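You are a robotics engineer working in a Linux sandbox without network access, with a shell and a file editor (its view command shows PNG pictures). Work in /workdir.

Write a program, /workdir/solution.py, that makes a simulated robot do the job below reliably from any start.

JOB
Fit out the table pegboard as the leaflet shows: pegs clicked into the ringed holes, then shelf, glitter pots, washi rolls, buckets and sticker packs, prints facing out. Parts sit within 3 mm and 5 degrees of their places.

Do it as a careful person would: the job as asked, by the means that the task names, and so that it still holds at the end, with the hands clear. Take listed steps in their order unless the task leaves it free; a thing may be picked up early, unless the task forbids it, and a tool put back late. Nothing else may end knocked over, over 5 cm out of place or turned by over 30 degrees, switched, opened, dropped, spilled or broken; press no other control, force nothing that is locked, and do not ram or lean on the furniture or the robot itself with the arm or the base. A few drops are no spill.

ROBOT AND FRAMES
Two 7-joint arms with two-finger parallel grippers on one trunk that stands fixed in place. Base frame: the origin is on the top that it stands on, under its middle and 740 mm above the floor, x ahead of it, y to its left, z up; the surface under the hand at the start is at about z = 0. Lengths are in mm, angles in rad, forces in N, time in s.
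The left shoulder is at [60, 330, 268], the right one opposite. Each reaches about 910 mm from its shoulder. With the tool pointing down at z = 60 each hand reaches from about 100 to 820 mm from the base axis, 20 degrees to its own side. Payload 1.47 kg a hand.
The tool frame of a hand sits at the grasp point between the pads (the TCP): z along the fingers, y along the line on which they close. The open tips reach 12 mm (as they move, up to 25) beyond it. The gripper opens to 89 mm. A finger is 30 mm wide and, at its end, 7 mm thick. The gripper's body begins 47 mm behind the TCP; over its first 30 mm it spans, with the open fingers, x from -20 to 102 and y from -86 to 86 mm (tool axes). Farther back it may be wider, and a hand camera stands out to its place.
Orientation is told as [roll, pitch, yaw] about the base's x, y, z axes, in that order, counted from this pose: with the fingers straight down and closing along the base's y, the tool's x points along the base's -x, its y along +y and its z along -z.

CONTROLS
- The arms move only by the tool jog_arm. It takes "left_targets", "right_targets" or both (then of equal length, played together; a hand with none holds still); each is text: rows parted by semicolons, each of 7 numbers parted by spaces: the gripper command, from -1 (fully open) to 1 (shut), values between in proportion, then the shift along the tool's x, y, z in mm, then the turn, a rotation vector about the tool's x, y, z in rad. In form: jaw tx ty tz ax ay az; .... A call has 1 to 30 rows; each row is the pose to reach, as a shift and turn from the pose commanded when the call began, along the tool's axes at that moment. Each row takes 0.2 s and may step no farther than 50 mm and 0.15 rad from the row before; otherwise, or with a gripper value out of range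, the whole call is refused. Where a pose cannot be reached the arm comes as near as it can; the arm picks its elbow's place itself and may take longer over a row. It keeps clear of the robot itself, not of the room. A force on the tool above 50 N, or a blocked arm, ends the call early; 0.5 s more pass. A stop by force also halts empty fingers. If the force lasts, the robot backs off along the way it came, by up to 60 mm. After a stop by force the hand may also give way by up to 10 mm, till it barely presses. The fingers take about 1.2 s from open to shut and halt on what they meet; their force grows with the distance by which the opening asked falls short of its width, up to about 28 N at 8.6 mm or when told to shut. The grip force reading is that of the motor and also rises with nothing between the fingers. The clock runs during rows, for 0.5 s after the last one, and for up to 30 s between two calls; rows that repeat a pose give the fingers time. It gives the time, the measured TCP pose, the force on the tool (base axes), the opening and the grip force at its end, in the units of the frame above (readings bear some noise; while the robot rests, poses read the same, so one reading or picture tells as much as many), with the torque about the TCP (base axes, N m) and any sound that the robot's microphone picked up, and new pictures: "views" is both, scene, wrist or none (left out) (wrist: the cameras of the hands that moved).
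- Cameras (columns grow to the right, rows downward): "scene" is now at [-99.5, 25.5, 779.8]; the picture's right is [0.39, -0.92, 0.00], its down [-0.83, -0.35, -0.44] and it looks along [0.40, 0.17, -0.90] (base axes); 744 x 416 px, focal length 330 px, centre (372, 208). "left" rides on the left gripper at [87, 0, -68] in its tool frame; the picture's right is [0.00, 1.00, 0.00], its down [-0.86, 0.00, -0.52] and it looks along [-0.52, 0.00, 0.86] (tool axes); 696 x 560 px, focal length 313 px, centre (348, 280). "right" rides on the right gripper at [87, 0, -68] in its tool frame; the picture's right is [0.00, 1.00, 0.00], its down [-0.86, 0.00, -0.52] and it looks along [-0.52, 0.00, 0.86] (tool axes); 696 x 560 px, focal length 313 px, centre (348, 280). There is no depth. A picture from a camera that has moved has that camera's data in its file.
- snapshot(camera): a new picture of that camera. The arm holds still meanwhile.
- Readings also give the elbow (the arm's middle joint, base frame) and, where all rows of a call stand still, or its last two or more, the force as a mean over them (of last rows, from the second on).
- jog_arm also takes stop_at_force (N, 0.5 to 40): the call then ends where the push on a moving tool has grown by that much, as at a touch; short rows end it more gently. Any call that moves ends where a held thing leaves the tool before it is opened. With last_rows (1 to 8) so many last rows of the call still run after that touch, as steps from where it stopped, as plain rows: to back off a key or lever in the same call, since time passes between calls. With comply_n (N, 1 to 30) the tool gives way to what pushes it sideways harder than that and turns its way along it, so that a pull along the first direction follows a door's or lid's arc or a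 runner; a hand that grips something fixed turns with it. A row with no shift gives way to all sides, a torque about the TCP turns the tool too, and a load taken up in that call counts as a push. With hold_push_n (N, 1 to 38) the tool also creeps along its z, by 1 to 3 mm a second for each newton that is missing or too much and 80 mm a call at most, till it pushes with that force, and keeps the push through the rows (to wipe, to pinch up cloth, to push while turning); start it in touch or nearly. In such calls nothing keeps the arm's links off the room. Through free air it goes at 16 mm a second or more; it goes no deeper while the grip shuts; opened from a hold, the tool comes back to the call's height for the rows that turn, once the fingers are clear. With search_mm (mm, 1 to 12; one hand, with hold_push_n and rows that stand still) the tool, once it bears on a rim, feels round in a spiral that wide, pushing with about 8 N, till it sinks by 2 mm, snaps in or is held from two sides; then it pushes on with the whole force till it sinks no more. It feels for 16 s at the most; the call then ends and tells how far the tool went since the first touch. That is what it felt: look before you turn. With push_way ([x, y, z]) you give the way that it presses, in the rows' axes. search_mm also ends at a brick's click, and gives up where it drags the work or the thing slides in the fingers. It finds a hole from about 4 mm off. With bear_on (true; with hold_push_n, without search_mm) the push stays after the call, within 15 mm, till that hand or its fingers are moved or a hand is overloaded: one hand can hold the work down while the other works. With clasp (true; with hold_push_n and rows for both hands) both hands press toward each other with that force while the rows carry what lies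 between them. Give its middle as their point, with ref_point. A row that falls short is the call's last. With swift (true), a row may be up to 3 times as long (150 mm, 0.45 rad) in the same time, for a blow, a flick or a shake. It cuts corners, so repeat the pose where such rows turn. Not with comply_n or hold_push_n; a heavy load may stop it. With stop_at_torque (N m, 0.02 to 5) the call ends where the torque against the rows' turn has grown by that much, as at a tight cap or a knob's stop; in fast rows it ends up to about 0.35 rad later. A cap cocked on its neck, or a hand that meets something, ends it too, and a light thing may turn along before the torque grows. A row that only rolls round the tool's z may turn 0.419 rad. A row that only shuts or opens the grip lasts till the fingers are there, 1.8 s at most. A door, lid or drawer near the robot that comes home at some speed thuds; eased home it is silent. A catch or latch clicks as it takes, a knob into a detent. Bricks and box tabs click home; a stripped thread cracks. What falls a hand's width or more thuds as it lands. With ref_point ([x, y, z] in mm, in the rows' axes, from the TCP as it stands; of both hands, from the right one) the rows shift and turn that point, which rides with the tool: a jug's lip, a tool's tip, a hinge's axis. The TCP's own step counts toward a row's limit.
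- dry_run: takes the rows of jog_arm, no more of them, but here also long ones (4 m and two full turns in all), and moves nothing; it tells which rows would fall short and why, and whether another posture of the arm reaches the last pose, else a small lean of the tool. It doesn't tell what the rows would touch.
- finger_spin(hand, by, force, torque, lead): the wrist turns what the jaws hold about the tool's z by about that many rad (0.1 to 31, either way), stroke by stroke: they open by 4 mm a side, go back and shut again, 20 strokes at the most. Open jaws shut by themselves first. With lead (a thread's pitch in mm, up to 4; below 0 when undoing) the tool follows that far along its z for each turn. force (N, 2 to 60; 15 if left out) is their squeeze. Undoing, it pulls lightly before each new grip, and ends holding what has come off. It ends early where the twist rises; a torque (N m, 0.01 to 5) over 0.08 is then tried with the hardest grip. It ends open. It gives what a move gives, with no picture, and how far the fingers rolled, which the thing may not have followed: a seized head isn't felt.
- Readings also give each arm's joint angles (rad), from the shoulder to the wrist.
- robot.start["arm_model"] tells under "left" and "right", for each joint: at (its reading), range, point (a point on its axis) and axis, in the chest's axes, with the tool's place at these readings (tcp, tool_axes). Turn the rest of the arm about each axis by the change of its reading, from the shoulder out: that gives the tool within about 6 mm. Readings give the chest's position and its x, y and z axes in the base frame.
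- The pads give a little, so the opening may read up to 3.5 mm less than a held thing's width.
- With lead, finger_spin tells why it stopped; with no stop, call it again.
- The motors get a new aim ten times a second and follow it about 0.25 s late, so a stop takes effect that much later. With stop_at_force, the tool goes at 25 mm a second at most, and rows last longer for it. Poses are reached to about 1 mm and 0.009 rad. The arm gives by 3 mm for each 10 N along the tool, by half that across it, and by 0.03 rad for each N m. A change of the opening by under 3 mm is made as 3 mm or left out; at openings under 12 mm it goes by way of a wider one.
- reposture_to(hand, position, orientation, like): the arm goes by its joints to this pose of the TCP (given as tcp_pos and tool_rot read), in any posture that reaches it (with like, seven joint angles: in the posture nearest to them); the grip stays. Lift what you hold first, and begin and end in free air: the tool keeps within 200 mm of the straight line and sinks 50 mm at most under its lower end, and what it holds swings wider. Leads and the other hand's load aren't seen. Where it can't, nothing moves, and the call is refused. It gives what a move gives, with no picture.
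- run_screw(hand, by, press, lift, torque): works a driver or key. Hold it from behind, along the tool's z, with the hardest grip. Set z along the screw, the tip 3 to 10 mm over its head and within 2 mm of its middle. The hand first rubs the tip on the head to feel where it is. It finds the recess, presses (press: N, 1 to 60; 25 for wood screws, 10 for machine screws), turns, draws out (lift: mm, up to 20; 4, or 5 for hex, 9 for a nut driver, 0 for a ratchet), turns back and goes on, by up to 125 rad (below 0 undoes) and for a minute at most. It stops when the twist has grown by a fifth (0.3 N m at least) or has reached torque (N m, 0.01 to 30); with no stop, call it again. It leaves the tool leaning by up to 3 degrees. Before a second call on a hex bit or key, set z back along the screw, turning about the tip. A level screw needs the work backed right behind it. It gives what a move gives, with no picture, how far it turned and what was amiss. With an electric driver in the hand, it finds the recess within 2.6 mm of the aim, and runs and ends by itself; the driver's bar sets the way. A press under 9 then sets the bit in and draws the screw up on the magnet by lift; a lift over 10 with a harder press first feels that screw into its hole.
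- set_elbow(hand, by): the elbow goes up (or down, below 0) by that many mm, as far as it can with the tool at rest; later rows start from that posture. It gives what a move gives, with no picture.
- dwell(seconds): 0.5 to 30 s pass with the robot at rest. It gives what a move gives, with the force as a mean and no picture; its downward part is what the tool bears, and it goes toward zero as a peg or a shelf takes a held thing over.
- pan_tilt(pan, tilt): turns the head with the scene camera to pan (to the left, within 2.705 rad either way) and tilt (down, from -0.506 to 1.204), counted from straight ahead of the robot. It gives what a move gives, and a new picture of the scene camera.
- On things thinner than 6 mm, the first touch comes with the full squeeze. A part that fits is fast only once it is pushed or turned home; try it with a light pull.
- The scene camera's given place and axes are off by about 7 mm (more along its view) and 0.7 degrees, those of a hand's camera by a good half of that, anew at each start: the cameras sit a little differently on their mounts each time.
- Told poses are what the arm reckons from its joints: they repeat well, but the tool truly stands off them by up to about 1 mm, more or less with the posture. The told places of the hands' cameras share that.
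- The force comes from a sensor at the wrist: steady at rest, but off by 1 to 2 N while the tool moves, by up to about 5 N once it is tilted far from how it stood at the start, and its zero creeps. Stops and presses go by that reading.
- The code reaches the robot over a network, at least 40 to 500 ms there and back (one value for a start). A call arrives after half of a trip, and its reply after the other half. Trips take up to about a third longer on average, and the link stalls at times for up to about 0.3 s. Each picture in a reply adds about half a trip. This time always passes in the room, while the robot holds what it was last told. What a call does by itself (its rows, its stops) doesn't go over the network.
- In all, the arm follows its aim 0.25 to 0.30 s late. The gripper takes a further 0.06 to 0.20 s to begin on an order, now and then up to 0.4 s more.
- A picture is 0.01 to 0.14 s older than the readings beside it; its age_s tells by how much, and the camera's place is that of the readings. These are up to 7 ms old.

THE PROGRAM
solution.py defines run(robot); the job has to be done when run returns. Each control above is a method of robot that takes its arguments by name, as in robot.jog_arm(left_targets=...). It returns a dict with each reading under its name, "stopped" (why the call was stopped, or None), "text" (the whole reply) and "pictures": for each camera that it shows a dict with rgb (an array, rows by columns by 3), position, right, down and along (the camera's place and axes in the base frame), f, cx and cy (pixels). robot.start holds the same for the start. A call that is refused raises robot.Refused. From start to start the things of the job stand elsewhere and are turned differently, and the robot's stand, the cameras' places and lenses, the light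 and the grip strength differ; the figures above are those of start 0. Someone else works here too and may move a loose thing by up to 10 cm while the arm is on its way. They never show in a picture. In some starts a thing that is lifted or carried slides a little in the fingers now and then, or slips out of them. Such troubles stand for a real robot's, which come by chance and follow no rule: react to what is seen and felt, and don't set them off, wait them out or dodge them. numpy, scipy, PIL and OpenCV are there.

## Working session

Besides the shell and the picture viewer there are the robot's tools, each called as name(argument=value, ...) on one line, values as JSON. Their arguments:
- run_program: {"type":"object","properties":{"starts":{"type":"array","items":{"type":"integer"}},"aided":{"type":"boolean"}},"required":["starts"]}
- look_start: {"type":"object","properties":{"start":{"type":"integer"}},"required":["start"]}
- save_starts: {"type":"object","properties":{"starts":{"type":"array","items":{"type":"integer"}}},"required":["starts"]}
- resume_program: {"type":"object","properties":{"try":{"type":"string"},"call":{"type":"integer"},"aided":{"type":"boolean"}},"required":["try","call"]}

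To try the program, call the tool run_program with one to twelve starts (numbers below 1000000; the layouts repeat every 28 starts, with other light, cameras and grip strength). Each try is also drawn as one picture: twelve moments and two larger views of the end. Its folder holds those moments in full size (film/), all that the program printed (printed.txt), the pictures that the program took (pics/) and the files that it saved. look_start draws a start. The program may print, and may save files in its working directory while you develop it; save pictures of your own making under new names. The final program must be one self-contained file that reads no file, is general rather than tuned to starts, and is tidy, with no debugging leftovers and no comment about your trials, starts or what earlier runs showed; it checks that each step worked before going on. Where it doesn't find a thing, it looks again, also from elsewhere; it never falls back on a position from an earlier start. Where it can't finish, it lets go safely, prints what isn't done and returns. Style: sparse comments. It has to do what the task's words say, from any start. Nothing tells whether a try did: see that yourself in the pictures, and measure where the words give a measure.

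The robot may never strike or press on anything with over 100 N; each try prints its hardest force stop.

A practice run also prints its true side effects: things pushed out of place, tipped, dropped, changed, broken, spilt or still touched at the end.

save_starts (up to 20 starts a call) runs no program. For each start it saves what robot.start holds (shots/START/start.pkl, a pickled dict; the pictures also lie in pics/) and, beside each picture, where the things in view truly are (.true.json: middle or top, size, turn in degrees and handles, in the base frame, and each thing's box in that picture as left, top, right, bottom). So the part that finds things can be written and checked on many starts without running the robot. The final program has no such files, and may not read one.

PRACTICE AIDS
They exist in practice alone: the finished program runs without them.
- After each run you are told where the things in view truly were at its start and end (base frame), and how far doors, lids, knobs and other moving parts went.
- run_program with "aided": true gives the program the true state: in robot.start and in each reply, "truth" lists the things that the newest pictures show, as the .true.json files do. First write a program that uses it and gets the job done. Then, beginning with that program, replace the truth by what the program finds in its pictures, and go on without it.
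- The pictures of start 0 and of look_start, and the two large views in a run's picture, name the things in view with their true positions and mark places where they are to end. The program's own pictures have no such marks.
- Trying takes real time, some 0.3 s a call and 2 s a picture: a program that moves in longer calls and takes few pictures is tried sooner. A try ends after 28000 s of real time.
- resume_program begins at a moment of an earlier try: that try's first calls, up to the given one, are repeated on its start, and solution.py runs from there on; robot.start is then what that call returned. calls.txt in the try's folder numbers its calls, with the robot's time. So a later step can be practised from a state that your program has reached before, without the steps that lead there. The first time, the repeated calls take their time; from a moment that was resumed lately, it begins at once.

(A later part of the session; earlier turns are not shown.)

```bash
cd /workdir && cat parts/30_rig.py && cat dev/j.py dev/common.py dev/pegs.py
```

```text
# ---------------------------------------------------------------- moving

LEVEL_TOOL = np.diag([-1.0, 1.0, -1.0])
COLUMN = {h: drum(shift(SHOULDER[h] * (1, 1, 0) + 165 * Z), 128, 330) for h in HANDS}
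TRUNK = [drum(shift(150 * Z), 96, 300), box(shift((-85, 0, 530)), (230, 90, 660))]
TABLE = box(shift(-100 * Z), (4000, 4000, 200))
CLUTTER = box(shift(-50 * Z), (4000, 4000, 200))
PARK = {h: np.array([1.3 * SIDE[h], -0.15, 0, 1.55, 0, 1.7, 0]) * JOINT_SIGN[h] for h in HANDS}
JOINT_COST = np.array([1.0, 1.2, 0.9, 0.8, 0.6, 0.7, 0.35])
JOINT_SPREAD = np.array([1.0, 0.8, 1.0, 0.8, 1.2, 1.0, 1.2])
JOINT_RANGE = np.maximum(JOINT_LOW + 0.12, [-9, -9, -9, 0.75, -9, -9, -9]), JOINT_HIGH - 0.12
ROOM, TIGHT, STRIDE, TWIST = 20.0, 14.0, 36.0, 0.12
BUMP = 10.0
NO_LOAD = np.zeros((0, 4))
HAND_KEEP_OUT, CAMERA_KEEP_OUT = np.array([[[0, 0, -130, 90.0]], [[92, 0, -78, 88.0]]])
HAND_BULK = np.array([[0, 0, -10, 25], [0, 0, -90, 55], [92, 0, -78, 30], [0, 0, -170, 60], [0, 0, -247, 70]], float)
Move = namedtuple("Move", "cost hand index path first last")


class Rig:
    """The robot together with a model of the room; plans and makes moves that keep clear."""

    def __init__(self, robot):
        self.robot = robot
        self.now = robot.start
        self.solids = {"floors": [TABLE]}
        self.asked = dict.fromkeys(HANDS, FULL_OPEN)
        self.load = dict.fromkeys(HANDS, NO_LOAD)
        self.over_table = None
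        self.random = np.random.default_rng(0)
        self.clicks = 0

    def call(self, control, **arguments):
        try:
            reply = getattr(self.robot, control)(**arguments)
        except self.robot.Refused as refusal:
            raise Refusal(f"{control} was refused: {refusal}") from None
        self.now = {**self.now, **reply}
        self.clicks += "heard: snap" in reply.get("text", "")
        return reply

    def tool(self, hand):
        T = shift(self.now[hand + "_tcp_pos"])
        T[:3, :3] = Rotation.from_euler("xyz", self.now[hand + "_tool_rot"]).as_matrix() @ LEVEL_TOOL
        return T

    def joints(self, hand):
        return np.array(self.now[hand + "_joint angles"])

    def opening(self, hand):
        return self.now[hand + "_opening"]

    def force(self, hand):
        return np.array(self.now[hand + "_contact_force"])

    def room(self, ignore=()):
        return [solid for name, group in self.solids.items() if name not in ignore for solid in group]

    def tool_balls(self, hand):
        return np.vstack([hand_balls(self.opening(hand)), self.load[hand]])

    def body(self, hand, q=None, balls=None):
        F = links(hand, self.joints(hand) if q is None else q)
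        return np.vstack(arm_balls(F) + [placed(F[3], self.tool_balls(hand) if balls is None else balls)])

    def barred(self, hand, q=None, balls=None):
        """The room that an arm denies the other: the controller keeps a wide berth of the upper arm, which ends at the elbow."""
        q = self.joints(hand) if q is None else q
        return np.vstack([self.body(hand, q, balls), placed(links(hand, q)[0], KEEP_OUT)])

    def hand_room(self, poses, balls, ignore=()):
        """Clearance of the hand at each pose; it may come close to what things stand on."""
        balls = placed(np.asarray(poses), balls)
        room = clearance(balls, self.room((*ignore, "floors")) + TRUNK + list(COLUMN.values()))
        return np.where(clearance(balls, self.solids["floors"]) > 0.4, room, -50)

    def arm_room(self, hand, Q, balls, other=None):
        """Clearance of the links from the room, and of the whole arm from the rest of the robot and from singular postures."""
        F = links(hand, Q)
        upper, fore, wrist = arm_balls(F)
        tool = placed(F[3], balls)
        lower = np.concatenate([fore[..., 2:, :], wrist], -2)
        whole = np.concatenate([upper[..., 2:, :], fore, wrist], -2)
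        least = np.minimum(clearance(whole, self.room() + TRUNK + [COLUMN[OTHER[hand]]]), clearance(fore, [CLUTTER]))
        least = np.minimum(least, np.minimum(clearance(lower, [COLUMN[hand]]) + 12, (nimbleness(hand, Q) - 0.03) * 600))
        least = np.minimum(least, clearance(placed(F[3], HAND_KEEP_OUT), [COLUMN[hand]]))
        least = np.minimum(least, ball_gap(np.concatenate([wrist, tool[..., ::2, :]], -2), upper) + 5)
        least = np.minimum(least, ball_gap(tool[..., ::2, :], fore[..., :4, :]) + 10)
        other = self.barred(OTHER[hand]) if other is None else other
        mine = np.concatenate([whole, tool], -2)
        flat = mine.reshape(-1, 4)
        near = ((other[:, :3] > flat[:, :3].min(0) - 240) & (other[:, :3] < flat[:, :3].max(0) + 240)).all(1)
        if near.any():
            least = np.minimum(least, ball_gap(mine, other[near]) - 5)
        return np.minimum(least, ball_gap(placed(F[3], CAMERA_KEEP_OUT), other[-1:]))

    @staticmethod
    def strain(hand, Q, near):
        """How awkward each posture is, and how far from the posture near."""
        nimble, elbow = nimbleness(hand, Q), links(hand, Q)[1][:, 2, 3]
        return (0.35 * abs(Q - near) @ JOINT_COST + 6 * np.maximum(0.45 - joint_room(Q), 0) + 30 * np.maximum(0.08 - nimble, 0)
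                + np.maximum(480 - elbow, 0) / 120 + 0.6 * np.maximum(abs(Q[:, [0, 2, 4]]) - 1.7, 0).sum(1))

    def posture(self, hand, path, balls, near, other=None):
        """(cost, first posture, last posture) of the best way for the arm to take the tool along a path."""
        path = line(path, 18, 0.1)
        Q = postures(hand, path[-1])
        if not len(Q):
            return None
        cost = self.strain(hand, Q, near)
        order = np.argsort(cost)[:40]
        room = self.arm_room(hand, Q[order], balls, other)
        order, room = order[room > 5], room[room > 5]
        if not len(order):
            return None
        cost = cost[order] + np.maximum(30 - room, 0) / 20
        best = np.argsort(cost)[:8]
        tracks, ok = follow(hand, Q[order[best]], path[::-1])
        ways = [(c + 6 * max(0.3 - joint_room(track).min(), 0) + 60 * max(0.07 - nimbleness(hand, track).min(), 0), track)
                for c, track in zip(cost[best][ok[:, -1]], tracks[ok[:, -1]])]
        ways.sort(key=lambda way: way[0])
        return next(((c, track[-1], track[0]) for c, track in ways if self.arm_room(hand, track, balls, other).min() > 5), None)

    def rate(self, hand, paths, balls, margin, ignore=(), near=None, costs=0.0, other=None):
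        """For each tool path what its tightness costs, and a guess of its whole cost; infinite where it won't do."""
        near = self.joints(hand) if near is None else near
        reach = norm(paths[..., :3, 3] - 247 * paths[..., :3, 2] - SHOULDER[hand], axis=-1)
        index = np.flatnonzero(((reach < 730) & (reach > 140)).all(1))
        tight, guess = np.full((2, len(paths)), np.inf)
        if len(index):
            room = self.hand_room(paths[index], balls, ignore).min(1)
            if other is not None:
                room[ball_gap(placed(paths[index, 0], HAND_BULK), other) < 0] = -50
            tight[index] = np.where(room > margin, np.maximum(margin + 11 - room, 0) / 6 + np.maximum(3 - room, 0), np.inf)
        tight += costs
        for n in np.argsort(tight + np.maximum(reach.max(1) - 520, 0) / 100)[:min(70, np.isfinite(tight).sum())]:
            Q = postures(hand, paths[n, len(paths[n]) // 2], 30)
            if len(Q):
                guess[n] = tight[n] + self.strain(hand, Q, near).min()
        return tight, guess

    def choose(self, hand, paths, balls, margin, ignore=(), near=None, costs=0.0, other=None, tries=5):
        """The best of several tool paths: clear of the room and easy on the arm."""
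        paths, near = np.asarray(paths), self.joints(hand) if near is None else near
        other = self.barred(OTHER[hand]) if other is None else other
        tight, guess = self.rate(hand, paths, balls, margin, ignore, near, costs, other)
        best, failures = None, 0
        for n in np.argsort(guess)[:np.isfinite(guess).sum()]:
            if failures > tries or best and guess[n] > best.cost - 0.15:
                break
            found = self.hand_room(line(paths[n]), balls, ignore).min() > margin and self.posture(hand, paths[n], balls, near, other)
            if not found:
                failures += 1
            elif best is None or tight[n] + found[0] < best.cost:
                best = Move(tight[n] + found[0], hand, n, paths[n], *found[1:])
        return best

    def can_follow(self, hand, path, balls=None, margin=0):
        track, ok = follow(hand, self.joints(hand)[None], line([self.tool(hand)] + list(path), 9))
        return bool(ok[0, -1]) and self.arm_room(hand, track[0], self.tool_balls(hand) if balls is None else balls).min() > margin

    def route(self, hand, goal):
        """A way to the posture goal; a load is carried low and over the table, if it can be."""
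        for leeway in (0, 90, 1000) if len(self.load[hand]) else (1000,):
            way = self.connect(hand, goal, leeway)
            if way is not None:
                return way
        raise Trouble("no clear way for the arm")

    def connect(self, hand, goal, leeway):
        """A short clear way through joint space, in small steps: two trees grow from its ends till they meet."""
        start, balls, other = self.joints(hand), self.tool_balls(hand), self.barred(OTHER[hand])
        solids = self.room() + TRUNK + list(COLUMN.values())
        ends = links(hand, np.array([start, goal]))[3]
        corners = np.vstack([ends[:, :3, 3] - 25, ends[:, :3, 3] + (25, 25, 70), self.over_table])

        def room(Q):
            T = links(hand, Q)[3]
            least = np.minimum(clearance(placed(T, balls), solids), self.arm_room(hand, Q, balls, other) + 10)
            inside = (T[:, :3, 3] > corners.min(0) - leeway) & (T[:, :3, 3] < corners.max(0) + leeway)
            return np.where(inside.all(1), least, -50)

        at_ends = np.minimum(room(np.array([start, goal])), ROOM) - 2
        grain = 0.05 if at_ends.min() > 10 else 0.025

        def reach(a, b):
            """The last clear posture on the line from a to b."""
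            Q = np.linspace(a, b, int(abs(a - b) @ JOINT_COST / grain) + 2)
            need = np.minimum(ROOM, np.minimum(at_ends[0] + 25 * abs(Q - start) @ JOINT_COST, at_ends[1] + 25 * abs(Q - goal) @ JOINT_COST))
            for first in range(1, len(Q), 16):
                clear = room(Q[first:first + 16]) >= need[first:first + 16]
                if not clear.all():
                    return Q[max(first + np.argmin(clear) - 3, 0)]
            return b

        def grow(tree, target):
            branch = tree[np.argmin(norm((np.array([branch[-1] for branch in tree]) - target) * JOINT_COST, axis=1))]
            tree.append(branch + [reach(branch[-1], target)])
            return tree[-1][-1]

        trees = [[[start]], [[goal]]]
        for tree, T in zip(trees, ends):
            for way in (Z, -T[:3, 2], Z - X, -X):
                track, ok = follow(hand, tree[0], [shift(unit(way) * d) @ T for d in range(25, 175, 25)])
                for q in track[ok][1::2]:
                    grow(tree, q)
        for n in range(400 if leeway > 100 else 200):
            target = start + (goal - start) * self.random.random() + self.random.normal(0, min(0.2 + n / 60, 1.1), 7) * JOINT_SPREAD
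            node = grow(trees[n % 2], np.clip(target, *JOINT_RANGE)) if n else start
            if grow(trees[1 - n % 2], node) is node:
                break
        else:
            return None
        way = (trees[0][-1] if n else [start]) + trees[1][-1][::-1]
        for _ in range(40 * (len(way) > 2)):
            marks = np.r_[0, np.cumsum(norm(np.diff(way, axis=0) * JOINT_COST, axis=1))]
            cut = np.sort(np.clip(self.random.uniform(-0.2, 1.2, 2), 0, 1)) * marks[-1]
            a, b = np.array([np.interp(cut, marks, joint) for joint in np.transpose(way)]).T
            if norm((a - b) * JOINT_COST) < cut[1] - cut[0] - 0.05 and reach(a, b) is b:
                way = [q for q, m in zip(way, marks) if m < cut[0]] + [a, b] + [q for q, m in zip(way, marks) if m > cut[1]]
        return np.vstack([self.steps(hand, a, b) for a, b in zip(way, way[1:]) if abs(a - b).max() > 1e-6] or [goal[None]])

    @staticmethod
    def steps(hand, a, b):
        T = links(hand, np.linspace(a, b, 13))[3]
        distance, angle = np.max([gap(A, B) for A, B in zip(T, T[1:])], 0) * 12
        return np.linspace(a, b, int(max(distance / STRIDE, angle / TWIST, abs(a - b).max() / 0.16)) + 2)[1:]

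    def swing_elbow(self, hand, q):
        T = links(hand, q)[3]
        with warnings.catch_warnings():
            warnings.simplefilter("ignore")
            orientation = Rotation.from_matrix(T[:3, :3] @ LEVEL_TOOL).as_euler("xyz")
        self.call("reposture_to", hand=hand, position=T[:3, 3].tolist(), orientation=orientation.tolist(), like=q.tolist())

    def travel(self, hand, goal, end=None):
        """To the posture goal. The tool goes by rows; where the elbow strays from the plan it is set right."""
        balls, way, troubles = self.tool_balls(hand), self.route(hand, goal), 0
        while len(way):
            path = links(hand, way)[3]
            track, ok = (v[0] for v in follow(hand, self.joints(hand)[None], path))
            stray = unlike(hand, track, way)
            ok &= (stray < 0.55) & (self.arm_room(hand, track, balls) > np.minimum(self.arm_room(hand, way, balls) - 4, 8))
            count = len(way) if ok.all() else int(np.argmin(ok))
            arrives = count == len(way) and stray[-1] < 0.25
            if count and not arrives:
                space = clearance(placed(path[:count], balls), self.room())
                count = int(np.argmax(np.minimum(space, 90) + 200 * stray[:count])) + 1
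            if count == len(way) and end is not None:
                path[-1] = end
            if count:
                self.glide(hand, path[:count], 2 * arrives)
            if arrives:
                break
            try:
                self.swing_elbow(hand, way[max(count - 1, 0)])
                self.expect(hand, path[max(count - 1, 0)])
                astray = unlike(hand, self.joints(hand), way[max(count - 1, 0)]) > 0.3
            except Refusal:
                astray = True
            troubles += astray
            if troubles > 3:
                raise Trouble(f"the {hand} arm does not take the posture")
            way = self.route(hand, goal) if astray else way[max(count, 1):]

    def glide(self, hand, path, rest):
        """Takes the tool along a path, briskly in the open and by feel where it is tight; it backs off from what it meets."""
        poses = np.array([self.tool(hand), *path])
        space = clearance(placed(poses, self.tool_balls(hand)), self.room())
        tight = np.minimum(space[:-1], space[1:]) < TIGHT
        for leg in np.split(np.arange(len(path)), np.flatnonzero(np.diff(tight)) + 1):
            pace = dict(step=15, stop_at_force=BUMP) if tight[leg[0]] else dict(step=STRIDE + 5)
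< truncated lines 273-282 >
..., T):
        if not self.now["stopped"] and 4 < gap(self.tool(hand), T)[0] < 20:
            self.jog(hand, [T], step=15, rest=1)
        distance, angle = gap(self.tool(hand), T)
        if self.now["stopped"] or distance > 6 or angle > 0.06:
            raise Trouble(f"the {hand} arm did not get through ({self.now['stopped']})")

    def parked(self, hand):
        return unlike(hand, self.joints(hand), PARK[hand]) < 0.35

    def park(self, hand):
        if not self.parked(hand):
            self.travel(hand, np.r_[PARK[hand][:6], np.clip(self.joints(hand)[6], -2.2, 2.2)])

    def make_way(self, hand):
        """Parks the other arm, and this one first if it blocks that."""
        try:
            self.park(OTHER[hand])
        except Trouble:
            self.park(hand)
            self.park(OTHER[hand])

    def jog(self, hand, path=(), opening=None, step=25.0, rest=0, **options):
        """Take the tool along straight lines through the poses of path, then rest for some rows."""
        if opening is not None:
            self.asked[hand] = float(np.clip(opening, 0, FULL_OPEN))
        jaw = 1 - 2 * self.asked[hand] / FULL_OPEN
        base = self.tool(hand)
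        poses = list(line([base] + list(path), step, TWIST + 0.02)[1:])
        if poses and step > 20:
            poses.insert(-1, blend(([base] + poses)[-2], poses[-1], 0.75))
        poses += (poses[-1:] or [base]) * max(rest, 0 if poses else 1)
        while poses:
            part, poses = [inv(base) @ T for T in poses[:30]], poses[30:]
            rows = ";".join(" ".join(f"{v:.4f}" for v in (jaw, *T[:3, 3], *rotvec_of(T))) for T in part)
            self.call("jog_arm", **{hand + "_targets": rows}, **options)
            base = base @ part[-1]
            if self.now["stopped"] or gap(self.tool(hand), base)[0] > 20:
                break
        return self.now["stopped"]

    def come_to_rest(self):
        for _ in range(4):
            before = [self.tool(hand) for hand in HANDS]
            self.call("dwell", seconds=0.5)
            if all(d < 0.25 and a < 0.0025 for d, a in map(gap, before, map(self.tool, HANDS))):
                break

VERBOSE=False
import traceback as _tb, os as _os
def true_of(rig,part,near):
    key={PEG:'peg',POT:str(part.colour)+' glitter',ROLL:str(part.colour)+' dotted',BUCKET:str(part.colour)+' mini',PACK:part.name.split()[0]+' sticker',SHELF:'shelf'}.get(part.kind,'zzz')
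    ts=[t for t in getattr(rig,'truths',[]) if key in t['name']]
    return min(ts,key=lambda t:norm(np.array(t['centre'])-near[:3,3])) if ts else None
def vs(rig,part,pose):
    if pose is None: return 'nopose'
    t=true_of(rig,part,pose)
    return 'no truth' if not t else '-' if part.kind is PEG and norm(pose[:3,3]-t['centre'])>25 else f"est-true {(pose[:3,3]-t['centre']).round(1)} yaw {t['yaw']:.0f} tilt {t['tilt']}"
def say(*a):
    LOG.write('>>> '+' '.join(map(str,a))+'\n'); LOG.flush()
ATTRS=('pose','last_seen','socket','fallen','hung','done','misses','mends','searches','shifts','troubles','doubted')
def state(job):
    s=job.stock
    return dict(calls=job.rig.calls,mount=dict(job.eyes.mount),white=dict(job.eyes.white),sightings=list(job.eyes.sightings),board=job.eyes.board,told=job.eyes.told,asked=dict(job.rig.asked),
        failed=list(job.planner.failed),things=[{a:getattr(t,a) for a in ATTRS} for t in [*s.trays,*s.parts]],
        hold=job.hold and (job.hold.hand,job.hold.part.name,tuple(job.hold.grasp)))
STATES={}
def restore(job,st):
    s=job.stock; e=job.eyes; e.mount=st['mount']; e.white=st['white']; e.told=st['told']; e.sightings=st['sightings']; e.put_board(st['board']); job.rig.asked=st['asked']; job.planner.failed=st['failed']
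    for t,d in zip([*s.trays,*s.parts],st['things']): t.__dict__.update(d)
    for t,d in zip([*s.trays,*s.parts],st['things']): s.note(t,d['pose'])
    if st['hold']: job.keep(st['hold'][0],[p for p in s.parts if p.name==st['hold'][1]][0],Grasp(*st['hold'][2]))
def wrap_method(cls,name,after=None,before=None):
    f=getattr(cls,name)
    def g(self,*a,**k):
        b=before(self,*a,**k) if before else None
        r=f(self,*a,**k)
        if after: after(self,b,r,*a,**k)
        return r
    setattr(cls,name,g)
def six(T): return np.r_[T[:3,3],rotvec_of(T)/DEG].round(1)
def mark(views,**k):
    for v in views: SHOTS[v.n].setdefault('marks',[]).append({**k,'views':[u.n for u in views],'poses':[u.pose for u in views]})
def vn(views): return 'v'+','.join(f'{v.n}{v.camera[0]}' for v in views)
LAST=[0]
_relocate=relocate
def relocate(*a,**k):
    r=_relocate(*a,**k); LAST[0]=r[0]; return r
_locate=locate
def locate(*a,**k):
    r=_locate(*a,**k); LAST[0]=r[0][0] if r else 0; return r
def lk(j,p,pose,v): return likeness(p.kind,p.colour,pose[None],v,True,j.stock.hiders(p))[0]
wrap_method(Stock,'confirm',before=lambda s,p,v:p.pose,after=lambda s,b,r,p,v:(say(f'  confirm {vn(v)} {r} L{LAST[0]:.2f} moved',(p.pose[:3,3]-b[:3,3]).round(1),vs(s.rig,p,p.pose)),mark(v,what='confirm',name=p.name,pose=p.pose,prior=b)))
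wrap_method(Stock,'find',before=lambda s,t,*a:t.pose,after=lambda s,b,r,t,v,*a:(say(f'  find {t.name} {vn(v)} {r} L{LAST[0]:.2f}',None if t.pose is None else six(t.pose),'was',None if b is None else b[:3,3].round(),vs(s.rig,t,t.pose)),r and mark(v,what='find',name=t.name,pose=t.pose)))
wrap_method(Stock,'seek',before=lambda s,t:say(f'  SEEK {t.name} #{s.rig.calls} fallen {t.fallen} near',t.last_seen))
wrap_method(Job,'measure',before=lambda j,v,e:(j.hold.grasp.pose,inv(e)@j.held_pose()),after=lambda j,b,r,v,e:(say(f'  measure {vn(v)} L{lk(j,j.hold.part,inv(e)@j.held_pose(),v):.2f} slide',six(inv(j.hold.grasp.pose)@b[0])[[0,2,4]] if 0 else np.r_[(inv(j.hold.grasp.pose)-inv(b[0]))[:3,3],rotvec_of(inv(j.hold.grasp.pose)@b[0])/DEG].round(1),'arm',(apply(e,b[1][:3,3])-b[1][:3,3]).round(1),'w',j.rig.opening(j.hold.hand),vs(j.rig,j.hold.part,inv(e)@j.held_pose())),mark(v,what='measure',name=j.hold.part.name,pose=inv(e)@j.held_pose(),prior=b[1],tool=inv(e)@j.rig.tool(j.hold.hand))))
wrap_method(Job,'slid',after=lambda j,b,r,v,e:(say(f'  slid {vn([v])} {r} L{LAST[0]:.2f} arm',(apply(e,j.held_pose()[:3,3])-j.held_pose()[:3,3]).round(1),vs(j.rig,j.hold.part,inv(e)@j.held_pose())),mark([v],what='slid',name=j.hold.part.name,pose=inv(e)@j.held_pose())))
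wrap_method(Job,'peck',before=lambda j,h,*g:j.rig.calls,after=lambda j,b,r,h,*g:say('  peck',(j.rig.calls-b-2)//2,(j.rig.tool(h)[:3,3]-g[-1][:3,3]).round(1),j.rig.force(h)))
wrap_method(Job,'check',before=lambda j,p,v:p.pose,after=lambda j,b,r,p,v:(say(f'  check {p.name} {vn(v)} {r} L{LAST[0]:.2f} done {p.done} off',np.r_[(p.pose-j.stock.goal(p))[:3,3],rotvec_of(p.pose@inv(j.stock.goal(p)))/DEG].round(1),vs(j.rig,p,p.pose)),mark(v,what='check',name=p.name,pose=p.pose,prior=b)))
wrap_method(Job,'feel',after=lambda j,b,r,h,path,*a:r and say(f'  feel stopped #{j.rig.calls}',str(j.rig.now['stopped'])[:70],(j.rig.tool(h)[:3,3]-path[-1][:3,3]).round(1),j.rig.force(h)))
wrap_method(Job,'seat',before=lambda j,*a:j.rig.clicks,after=lambda j,b,r,h,_,g:say('  seat',j.rig.clicks-b,(j.rig.tool(h)[:3,3]-g[:3,3]).round(1),j.rig.force(h)))
wrap_method(Job,'press',after=lambda j,b,r,p,pl:say('  press',p.done,p.hung))
def _adv(j,p):
    STATES[j.rig.calls]=state(j); return _time.process_time()
wrap_method(Job,'advance',before=_adv)
gi=lambda p,g:next((f'{n}{i}' for n,l in (('g',p.kind.grasps),('p',p.kind.pinches)) for i,x in enumerate(l) if x is g),'?')
def hs(H,l): return f"{l.merit:.2f}"+(f" {l.pose[:3,3].round()} {vs(H.stock.rig,H.part,l.pose)}" if l.merit else '')
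wrap_method(Hunt,'search',after=lambda H,b,l,spot,v:say(f'   search {spot[:2].round()} {vn(v)}',hs(H,l)))
wrap_method(Hunt,'verify',after=lambda H,b,r,spot:say(f'   verify {r.merit:.2f}',None if r.pose is None else six(r.pose)))
wrap_method(Hunt,'run',before=lambda H:(_time.process_time(),H.stock.rig.now['time']),after=lambda H,b,r:say(f"   hunt cpu {_time.process_time()-b[0]:.0f} t {H.stock.rig.now['time']-b[1]:.0f} found {r is not None}"))
def _poses(s,*a): return {t.name:t.pose for t in (*s.trays,*s.parts) if t.socket is None}
def _rev(s,b,r,v,*a):
    for t in (*s.trays,*s.parts):
        p=b.get(t.name)
        if p is not None and t.pose is not None and gap(p,t.kind.aligned(t.pose,p) if t in s.parts else t.pose)[0]>3: say(f'  review {t.name} {vn(v)} moved',(t.pose-p)[:3,3].round(),vs(s.rig,t,t.pose))
wrap_method(Stock,'review',before=_poses,after=_rev)
for _n in ('pick','mend','press'): wrap_method(Job,_n,before=lambda j,p,pl,_n=_n:say(f"{_n} {p.name} t{j.rig.now['time']:.0f} #{j.rig.calls} {pl.hand} cost {pl.cost:.1f} {gi(p,pl.grasp)}"))
for _n in ('place','hand_over','set_down'): wrap_method(Job,_n,before=lambda j,m,_n=_n:say(f" {_n} t{j.rig.now['time']:.0f} #{j.rig.calls} cost {m.cost:.1f}"))
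_init=Trouble.__init__
def _tr(self,*a):
    _init(self,*a); say('  !trouble',str(a[0])[:150],_tb.extract_stack()[-2].name)
Trouble.__init__=_tr
wrap_method(Job,'recover',before=lambda j:j.hold,after=lambda j,b,r:b and not j.hold and say(f'  DROP {b.part.name} #{j.rig.calls} at',b.part.last_seen.round(),'hung',b.part.hung))
wrap_method(Stock,'survey',after=lambda s,b,r:say('survey',s.rig.now['time'],s.eyes.board[:3,3],[t.name for t in s.missing()]))
wrap_method(Job,'inspect',before=lambda j:say(f"inspect t{j.rig.now['time']:.0f} #{j.rig.calls}"))
JOBS=[]
wrap_method(Job,'__init__',after=lambda j,b,r,robot:JOBS.append(j))
if 'RESUME' in globals():
    def _i(self,rig): self.rig=rig
    Eyes.__init__=_i
    def _s(self):
        job=JOBS[0]; job.rig.calls=RESUME['calls']; job.rig.call('dwell',seconds=0.5); restore(job,RESUME)
        if job.hold: job.work_on(job.hold.part,False)
    Stock.survey=_s
_run=run
def run(robot):
    try: _run(robot)
    except Exception: print(_tb.format_exc()[-1200:]); say(_tb.format_exc())
    finally:
        j=JOBS[0]; say('END',j.rig.now['time'],'cpu',round(_time.process_time()),'rss',__import__('resource').getrusage(0).ru_maxrss//1024,'board',j.eyes.board[:3,3].round(1),[p.name for p in j.stock.parts if not p.done]); dump(j.eyes,states=STATES)
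wrap_method(Rig,'connect',before=lambda r,*a:_time.process_time(),after=lambda r,b,w,h,g,l:(w is None or _time.process_time()-b>6) and say(f'  connect {h} leeway {l} ok {w is not None} cpu {_time.process_time()-b:.0f}'))
CAP=3600
def _cap(j,p):
    if j.rig.now['time']>CAP: raise RuntimeError('time cap')
wrap_method(Job,'advance',before=_cap)

wrap_method(Job,'slide',before=lambda j,p,m:(say(f"slide {p.name} t{j.rig.now['time']:.0f} #{j.rig.calls} {m.hand} cost {m.cost:.1f} from",p.pose[:3,3].round(),'by',(m.path[2]-m.path[1])[:3,3].round(),'tool z',m.path[1][:3,2].round(2),vs(j.rig,p,p.pose))))

# ================= dev helpers
import time as _time, pickle as _pickle
np.set_printoptions(suppress=True, precision=2, linewidth=170)
def truth(rig, name, near=None):
    ts = [t for t in rig.truths if name in t['name']]
    return ts if near is None else min(ts, key=lambda t: norm(np.array(t['centre']) - near))
LOG=open('log.txt','w')
_call = Rig.call
def _logged(self, control, **a):
    try:
        r = _call(self, control, **a)
    except Trouble as e:
        LOG.write(f'!! {e} {a}\n'); raise
    if 'truth' in r and r['truth']:
        self.truths = r['truth']['things'] if isinstance(r['truth'], dict) else r['truth']
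    self.calls = getattr(self, 'calls', 0) + 1
    notes=[l for l in r.get('text','').split('\n') if not l.startswith(('time','left_','right_','chest','head pan','truth','left joints','right joints')) and l.strip()]
    LOG.write(f"#{self.calls} {control} { {k:(v if 'targets' not in k else v.count(';')+1) for k,v in a.items()} } t={r.get('time')} {notes} "+' '.join(f"{h[0]}:{r[h+'_tcp_pos']} F{r[h+'_contact_force']} w{r[h+'_opening']} q{r[h+'_joint angles']}" for h in HANDS if 'time' in r and (h==a.get('hand') or h+'_targets' in a))+'\n'); LOG.flush()
    h = a.get('hand') or ('left' if 'left_targets' in a else 'right' if 'right_targets' in a else None)
    if h and VERBOSE and 'time' in r:
        extra = {k: v for k, v in r.items() if k not in self.robot.start and k not in ('truth', 'pictures') and 'allow a turn' not in k}
        dq = np.round(abs(self.joints(h) - a['like']).max(), 2) if 'like' in a else ''
        print(f"   #{self.calls} {r['time']:.0f}s {control[:4]} {h[0]} {r[h+'_tcp_pos']} F{r[h+'_contact_force']} w{r[h+'_opening']} g{r[h+'_grasp_force']} {dq} {r['stopped'] or ''} {extra or ''}")
    return r
Rig.call = _logged
VERBOSE = True
SHOTS=[]
_view=Eyes.view
def _kept(self,camera,picture=None):
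    v=_view(self,camera,picture); r=self.rig
    v.n=len(SHOTS)
    SHOTS.append(dict(camera=camera,told=v.told,f=v.f,centre=v.centre,now={k:x for k,x in r.now.items() if k not in('pictures','truth','text')},truth=getattr(r,'truths',None),call=getattr(r,'calls',0),tag=TAG[0]))
    return v
TAG=['']
Eyes.view=_kept
def dump(eyes,**more): _pickle.dump(dict(shots=SHOTS,mount=eyes.mount,white=eyes.white,board=eyes.board,told=eyes.told,**more),open('shots.pkl','wb'))


_expect=Rig.expect
def _exp(self,hand,T):
    try: _expect(self,hand,T)
    except Trouble as e:
        print('   !!',e,np.round(gap(self.tool(hand),T),3),'call',self.calls)
        raise
Rig.expect=_exp
Rig.calls=0

_R=[None]; DROPS={}; CHOSEN=[]
def _plan(j,b,r,robot):
    _R[0]=R=np.random.default_rng(int(abs(robot.start['pictures']['scene']['f']*1e4+robot.start['pictures']['scene']['position'][0]*1e3))%2**31)
    pegs=j.stock.of(PEG); some=R.permutation(9)[:3]
    CHOSEN.extend([pegs[i] for i in some]+pegs[7:]+j.stock.of(PACK))
    for n,i in enumerate(some): DROPS[pegs[i].name]=n
    say('DROPS',DROPS)
wrap_method(Job,'__init__',after=_plan)
_work=Job.work_on
Job.work_on=lambda j,p,a:_work(j,p,a) if p.fallen and all(n.hung for n in p.needs) or p in CHOSEN and p.kind is PEG else None
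Job.inspect=lambda j:None
_jog=Rig.jog
def _open(j):
    h=j.hold.hand; asked=j.rig.asked[h]; _jog(j.rig,h,opening=j.hold.grasp.gape+25,rest=5); _jog(j.rig,h,opening=asked,rest=5)
    raise Trouble('dev drop')
def _dropjog(self,hand,path=(),opening=None,step=25.0,rest=0,**o):
    j=JOBS[0]
    if j.hold and j.hold.hand==hand and DROPS.get(j.hold.part.name)==0 and step==STRIDE+5:
        DROPS.pop(j.hold.part.name); k=int((.4+.6*_R[0].random())*len(path))+1
        _jog(self,hand,path[:k],step=step); _open(j)
    return _jog(self,hand,path,opening,step,rest,**o)
Rig.jog=_dropjog
CAP=3300
_put=Job.put_on
def _dropput(j,path):
    how=DROPS.pop(j.hold.part.name,None)
    if how is None: return _put(j,path)
    if how==2:
        R=_R[0]; K=j.stock.rack_tray.pose; h,part,g=j.hold
        for _ in range(12):
            T=K@shift((R.choice([121,121,121,72,150]),R.uniform(-60,60),R.uniform(125,150)))@turn(X*np.pi/2)
            m=j.rig.choose(h,np.array([[U,U] for U in T@ROUND@g.pose]),j.rig.tool_balls(h),8,other=j.planner.parked(OTHER[h]))
            if m:
                say('nook',apply(inv(K),T[:3,3]).round()); j.approach(m); break
    _open(j)
Job.put_on=_dropput
```

```bash
cd /workdir && cat tmp/pg3.py; for r in 028 029 030; do echo $r; grep -h -c ">>> press" runs/$r*/log.txt runs/$r*/*/log.txt 2>/dev/null | tr '\n' ' '; echo; done; ls runs | tail -12
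```

```text
from st import *
import re,glob
out=[]
for s in sys.argv[2:]:
    d=f'runs/030_start{s}'; D=load_run(d); L=[re.sub(r'\s+',' ',l[4:]).replace('[ ','[').strip() for l in open(d+'/log.txt') if l.startswith('>>>')]
    for st in D['states'].values():
        for t in st['things']: t['shifts']=t.get('shifts',0)
    c0=min(D['states']); first=[D['view'](i) for i,x in enumerate(D['shots']) if x['call']<=c0 and x['camera']!='scene']
    name=None; n=0
    for i,l in enumerate(L):
        m=re.match(r'SEEK (.*) #(\d+) fallen \w+ near \[(.*)\]',l)
        if m: name,call,near=m[1],int(m[2]),np.array(m[3].split(),float)
        if l.startswith('verify') and name and name.startswith('peg') and L[i-1].startswith('search'):
            m=re.match(r'search \[(.*?)\] v(\S+) (\S+)(?: \[(.*?)\])?',L[i-1])
            if not m or not m[4] or float(m[3])<0.4: continue
            n+=1
            if n>16: break
            job=job_at(D,call); S=job.stock; p=job.P[name]; p.fallen=True; p.socket=None; p.doubted=[]; S.note(p,None); job.hold=None; S.first_views=first
            if not p.hung: pass
            views=[D['view'](int(v[:-1])) for v in m[2].split(',')]; pos=np.array(m[4].split(),float); hid=S.hiders(p)
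            R=np.random.default_rng(0); seeds=np.array([frame(pos+R.normal(0,2,3),unit(R.normal(0,1,3)*(1,1,R.choice([.1,.1,1]))),Z+.01*X) for _ in range(2500)])
            alike=[x for t in (*S.trays,*S.parts) if t.colour=='wood' for x in job.rig.solids.get(t.name,())[:4 if t is S.peg_tray else None]]
            wary=[v.wary('wood',alike) for v in views]
            lw,pose=locate(PEG,'wood',seeds,wary,FALLEN,hid,1)[0]
            old=[v for v in first if v.sees(pose[None,:3,3])[0] and norm((v.pose-pose)[:3,3])<560]
            f=dict(s=s,v=m[2],log=float(m[3]),pose=pose,d=norm((near-pose[:3,3])[:2]),wary=lw,L=likeness(PEG,'wood',pose[None],views,True,hid)[0],out=outline_score(PEG,pose[None],views,hid)[0],
                col=colour_scores(PEG,'wood',pose[None],views,hid)[0,0],seen=sum(v.outline_match(PEG,pose[None],hid)[1,0] for v in views),
                oout=outline_score(PEG,pose[None],old,hid)[0] if old else -1,ocol=colour_scores(PEG,'wood',pose[None],old,hid)[0,0] if old else -1,first=first and [i for i,v in enumerate(first) if any(v is o for o in old)])
            out.append(f); print(s,f"{m[2]:10}",pose[:3,3].round(),f"ax{pose[2,2]:.2f} d{f['d']:.0f}",' '.join(f'{k}{f[k]:.2f}' for k in 'log wary L out col seen oout ocol'.split()),flush=True)
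pickle.dump(out,open(f'tmp/pg3_{sys.argv[1]}.pkl','wb'))
028
0 0 5 2 0 0 0 0 0 0 
029
0 0 0 0 0 0 0 0 0 0 
030
0 0 2 0 1 1 0 0 0 2 
029_start207
029_start208
030_start209
030_start211
030_start212
030_start214
030_start215
030_start217
030_start219
030_start220
030_start224
030_start228
```

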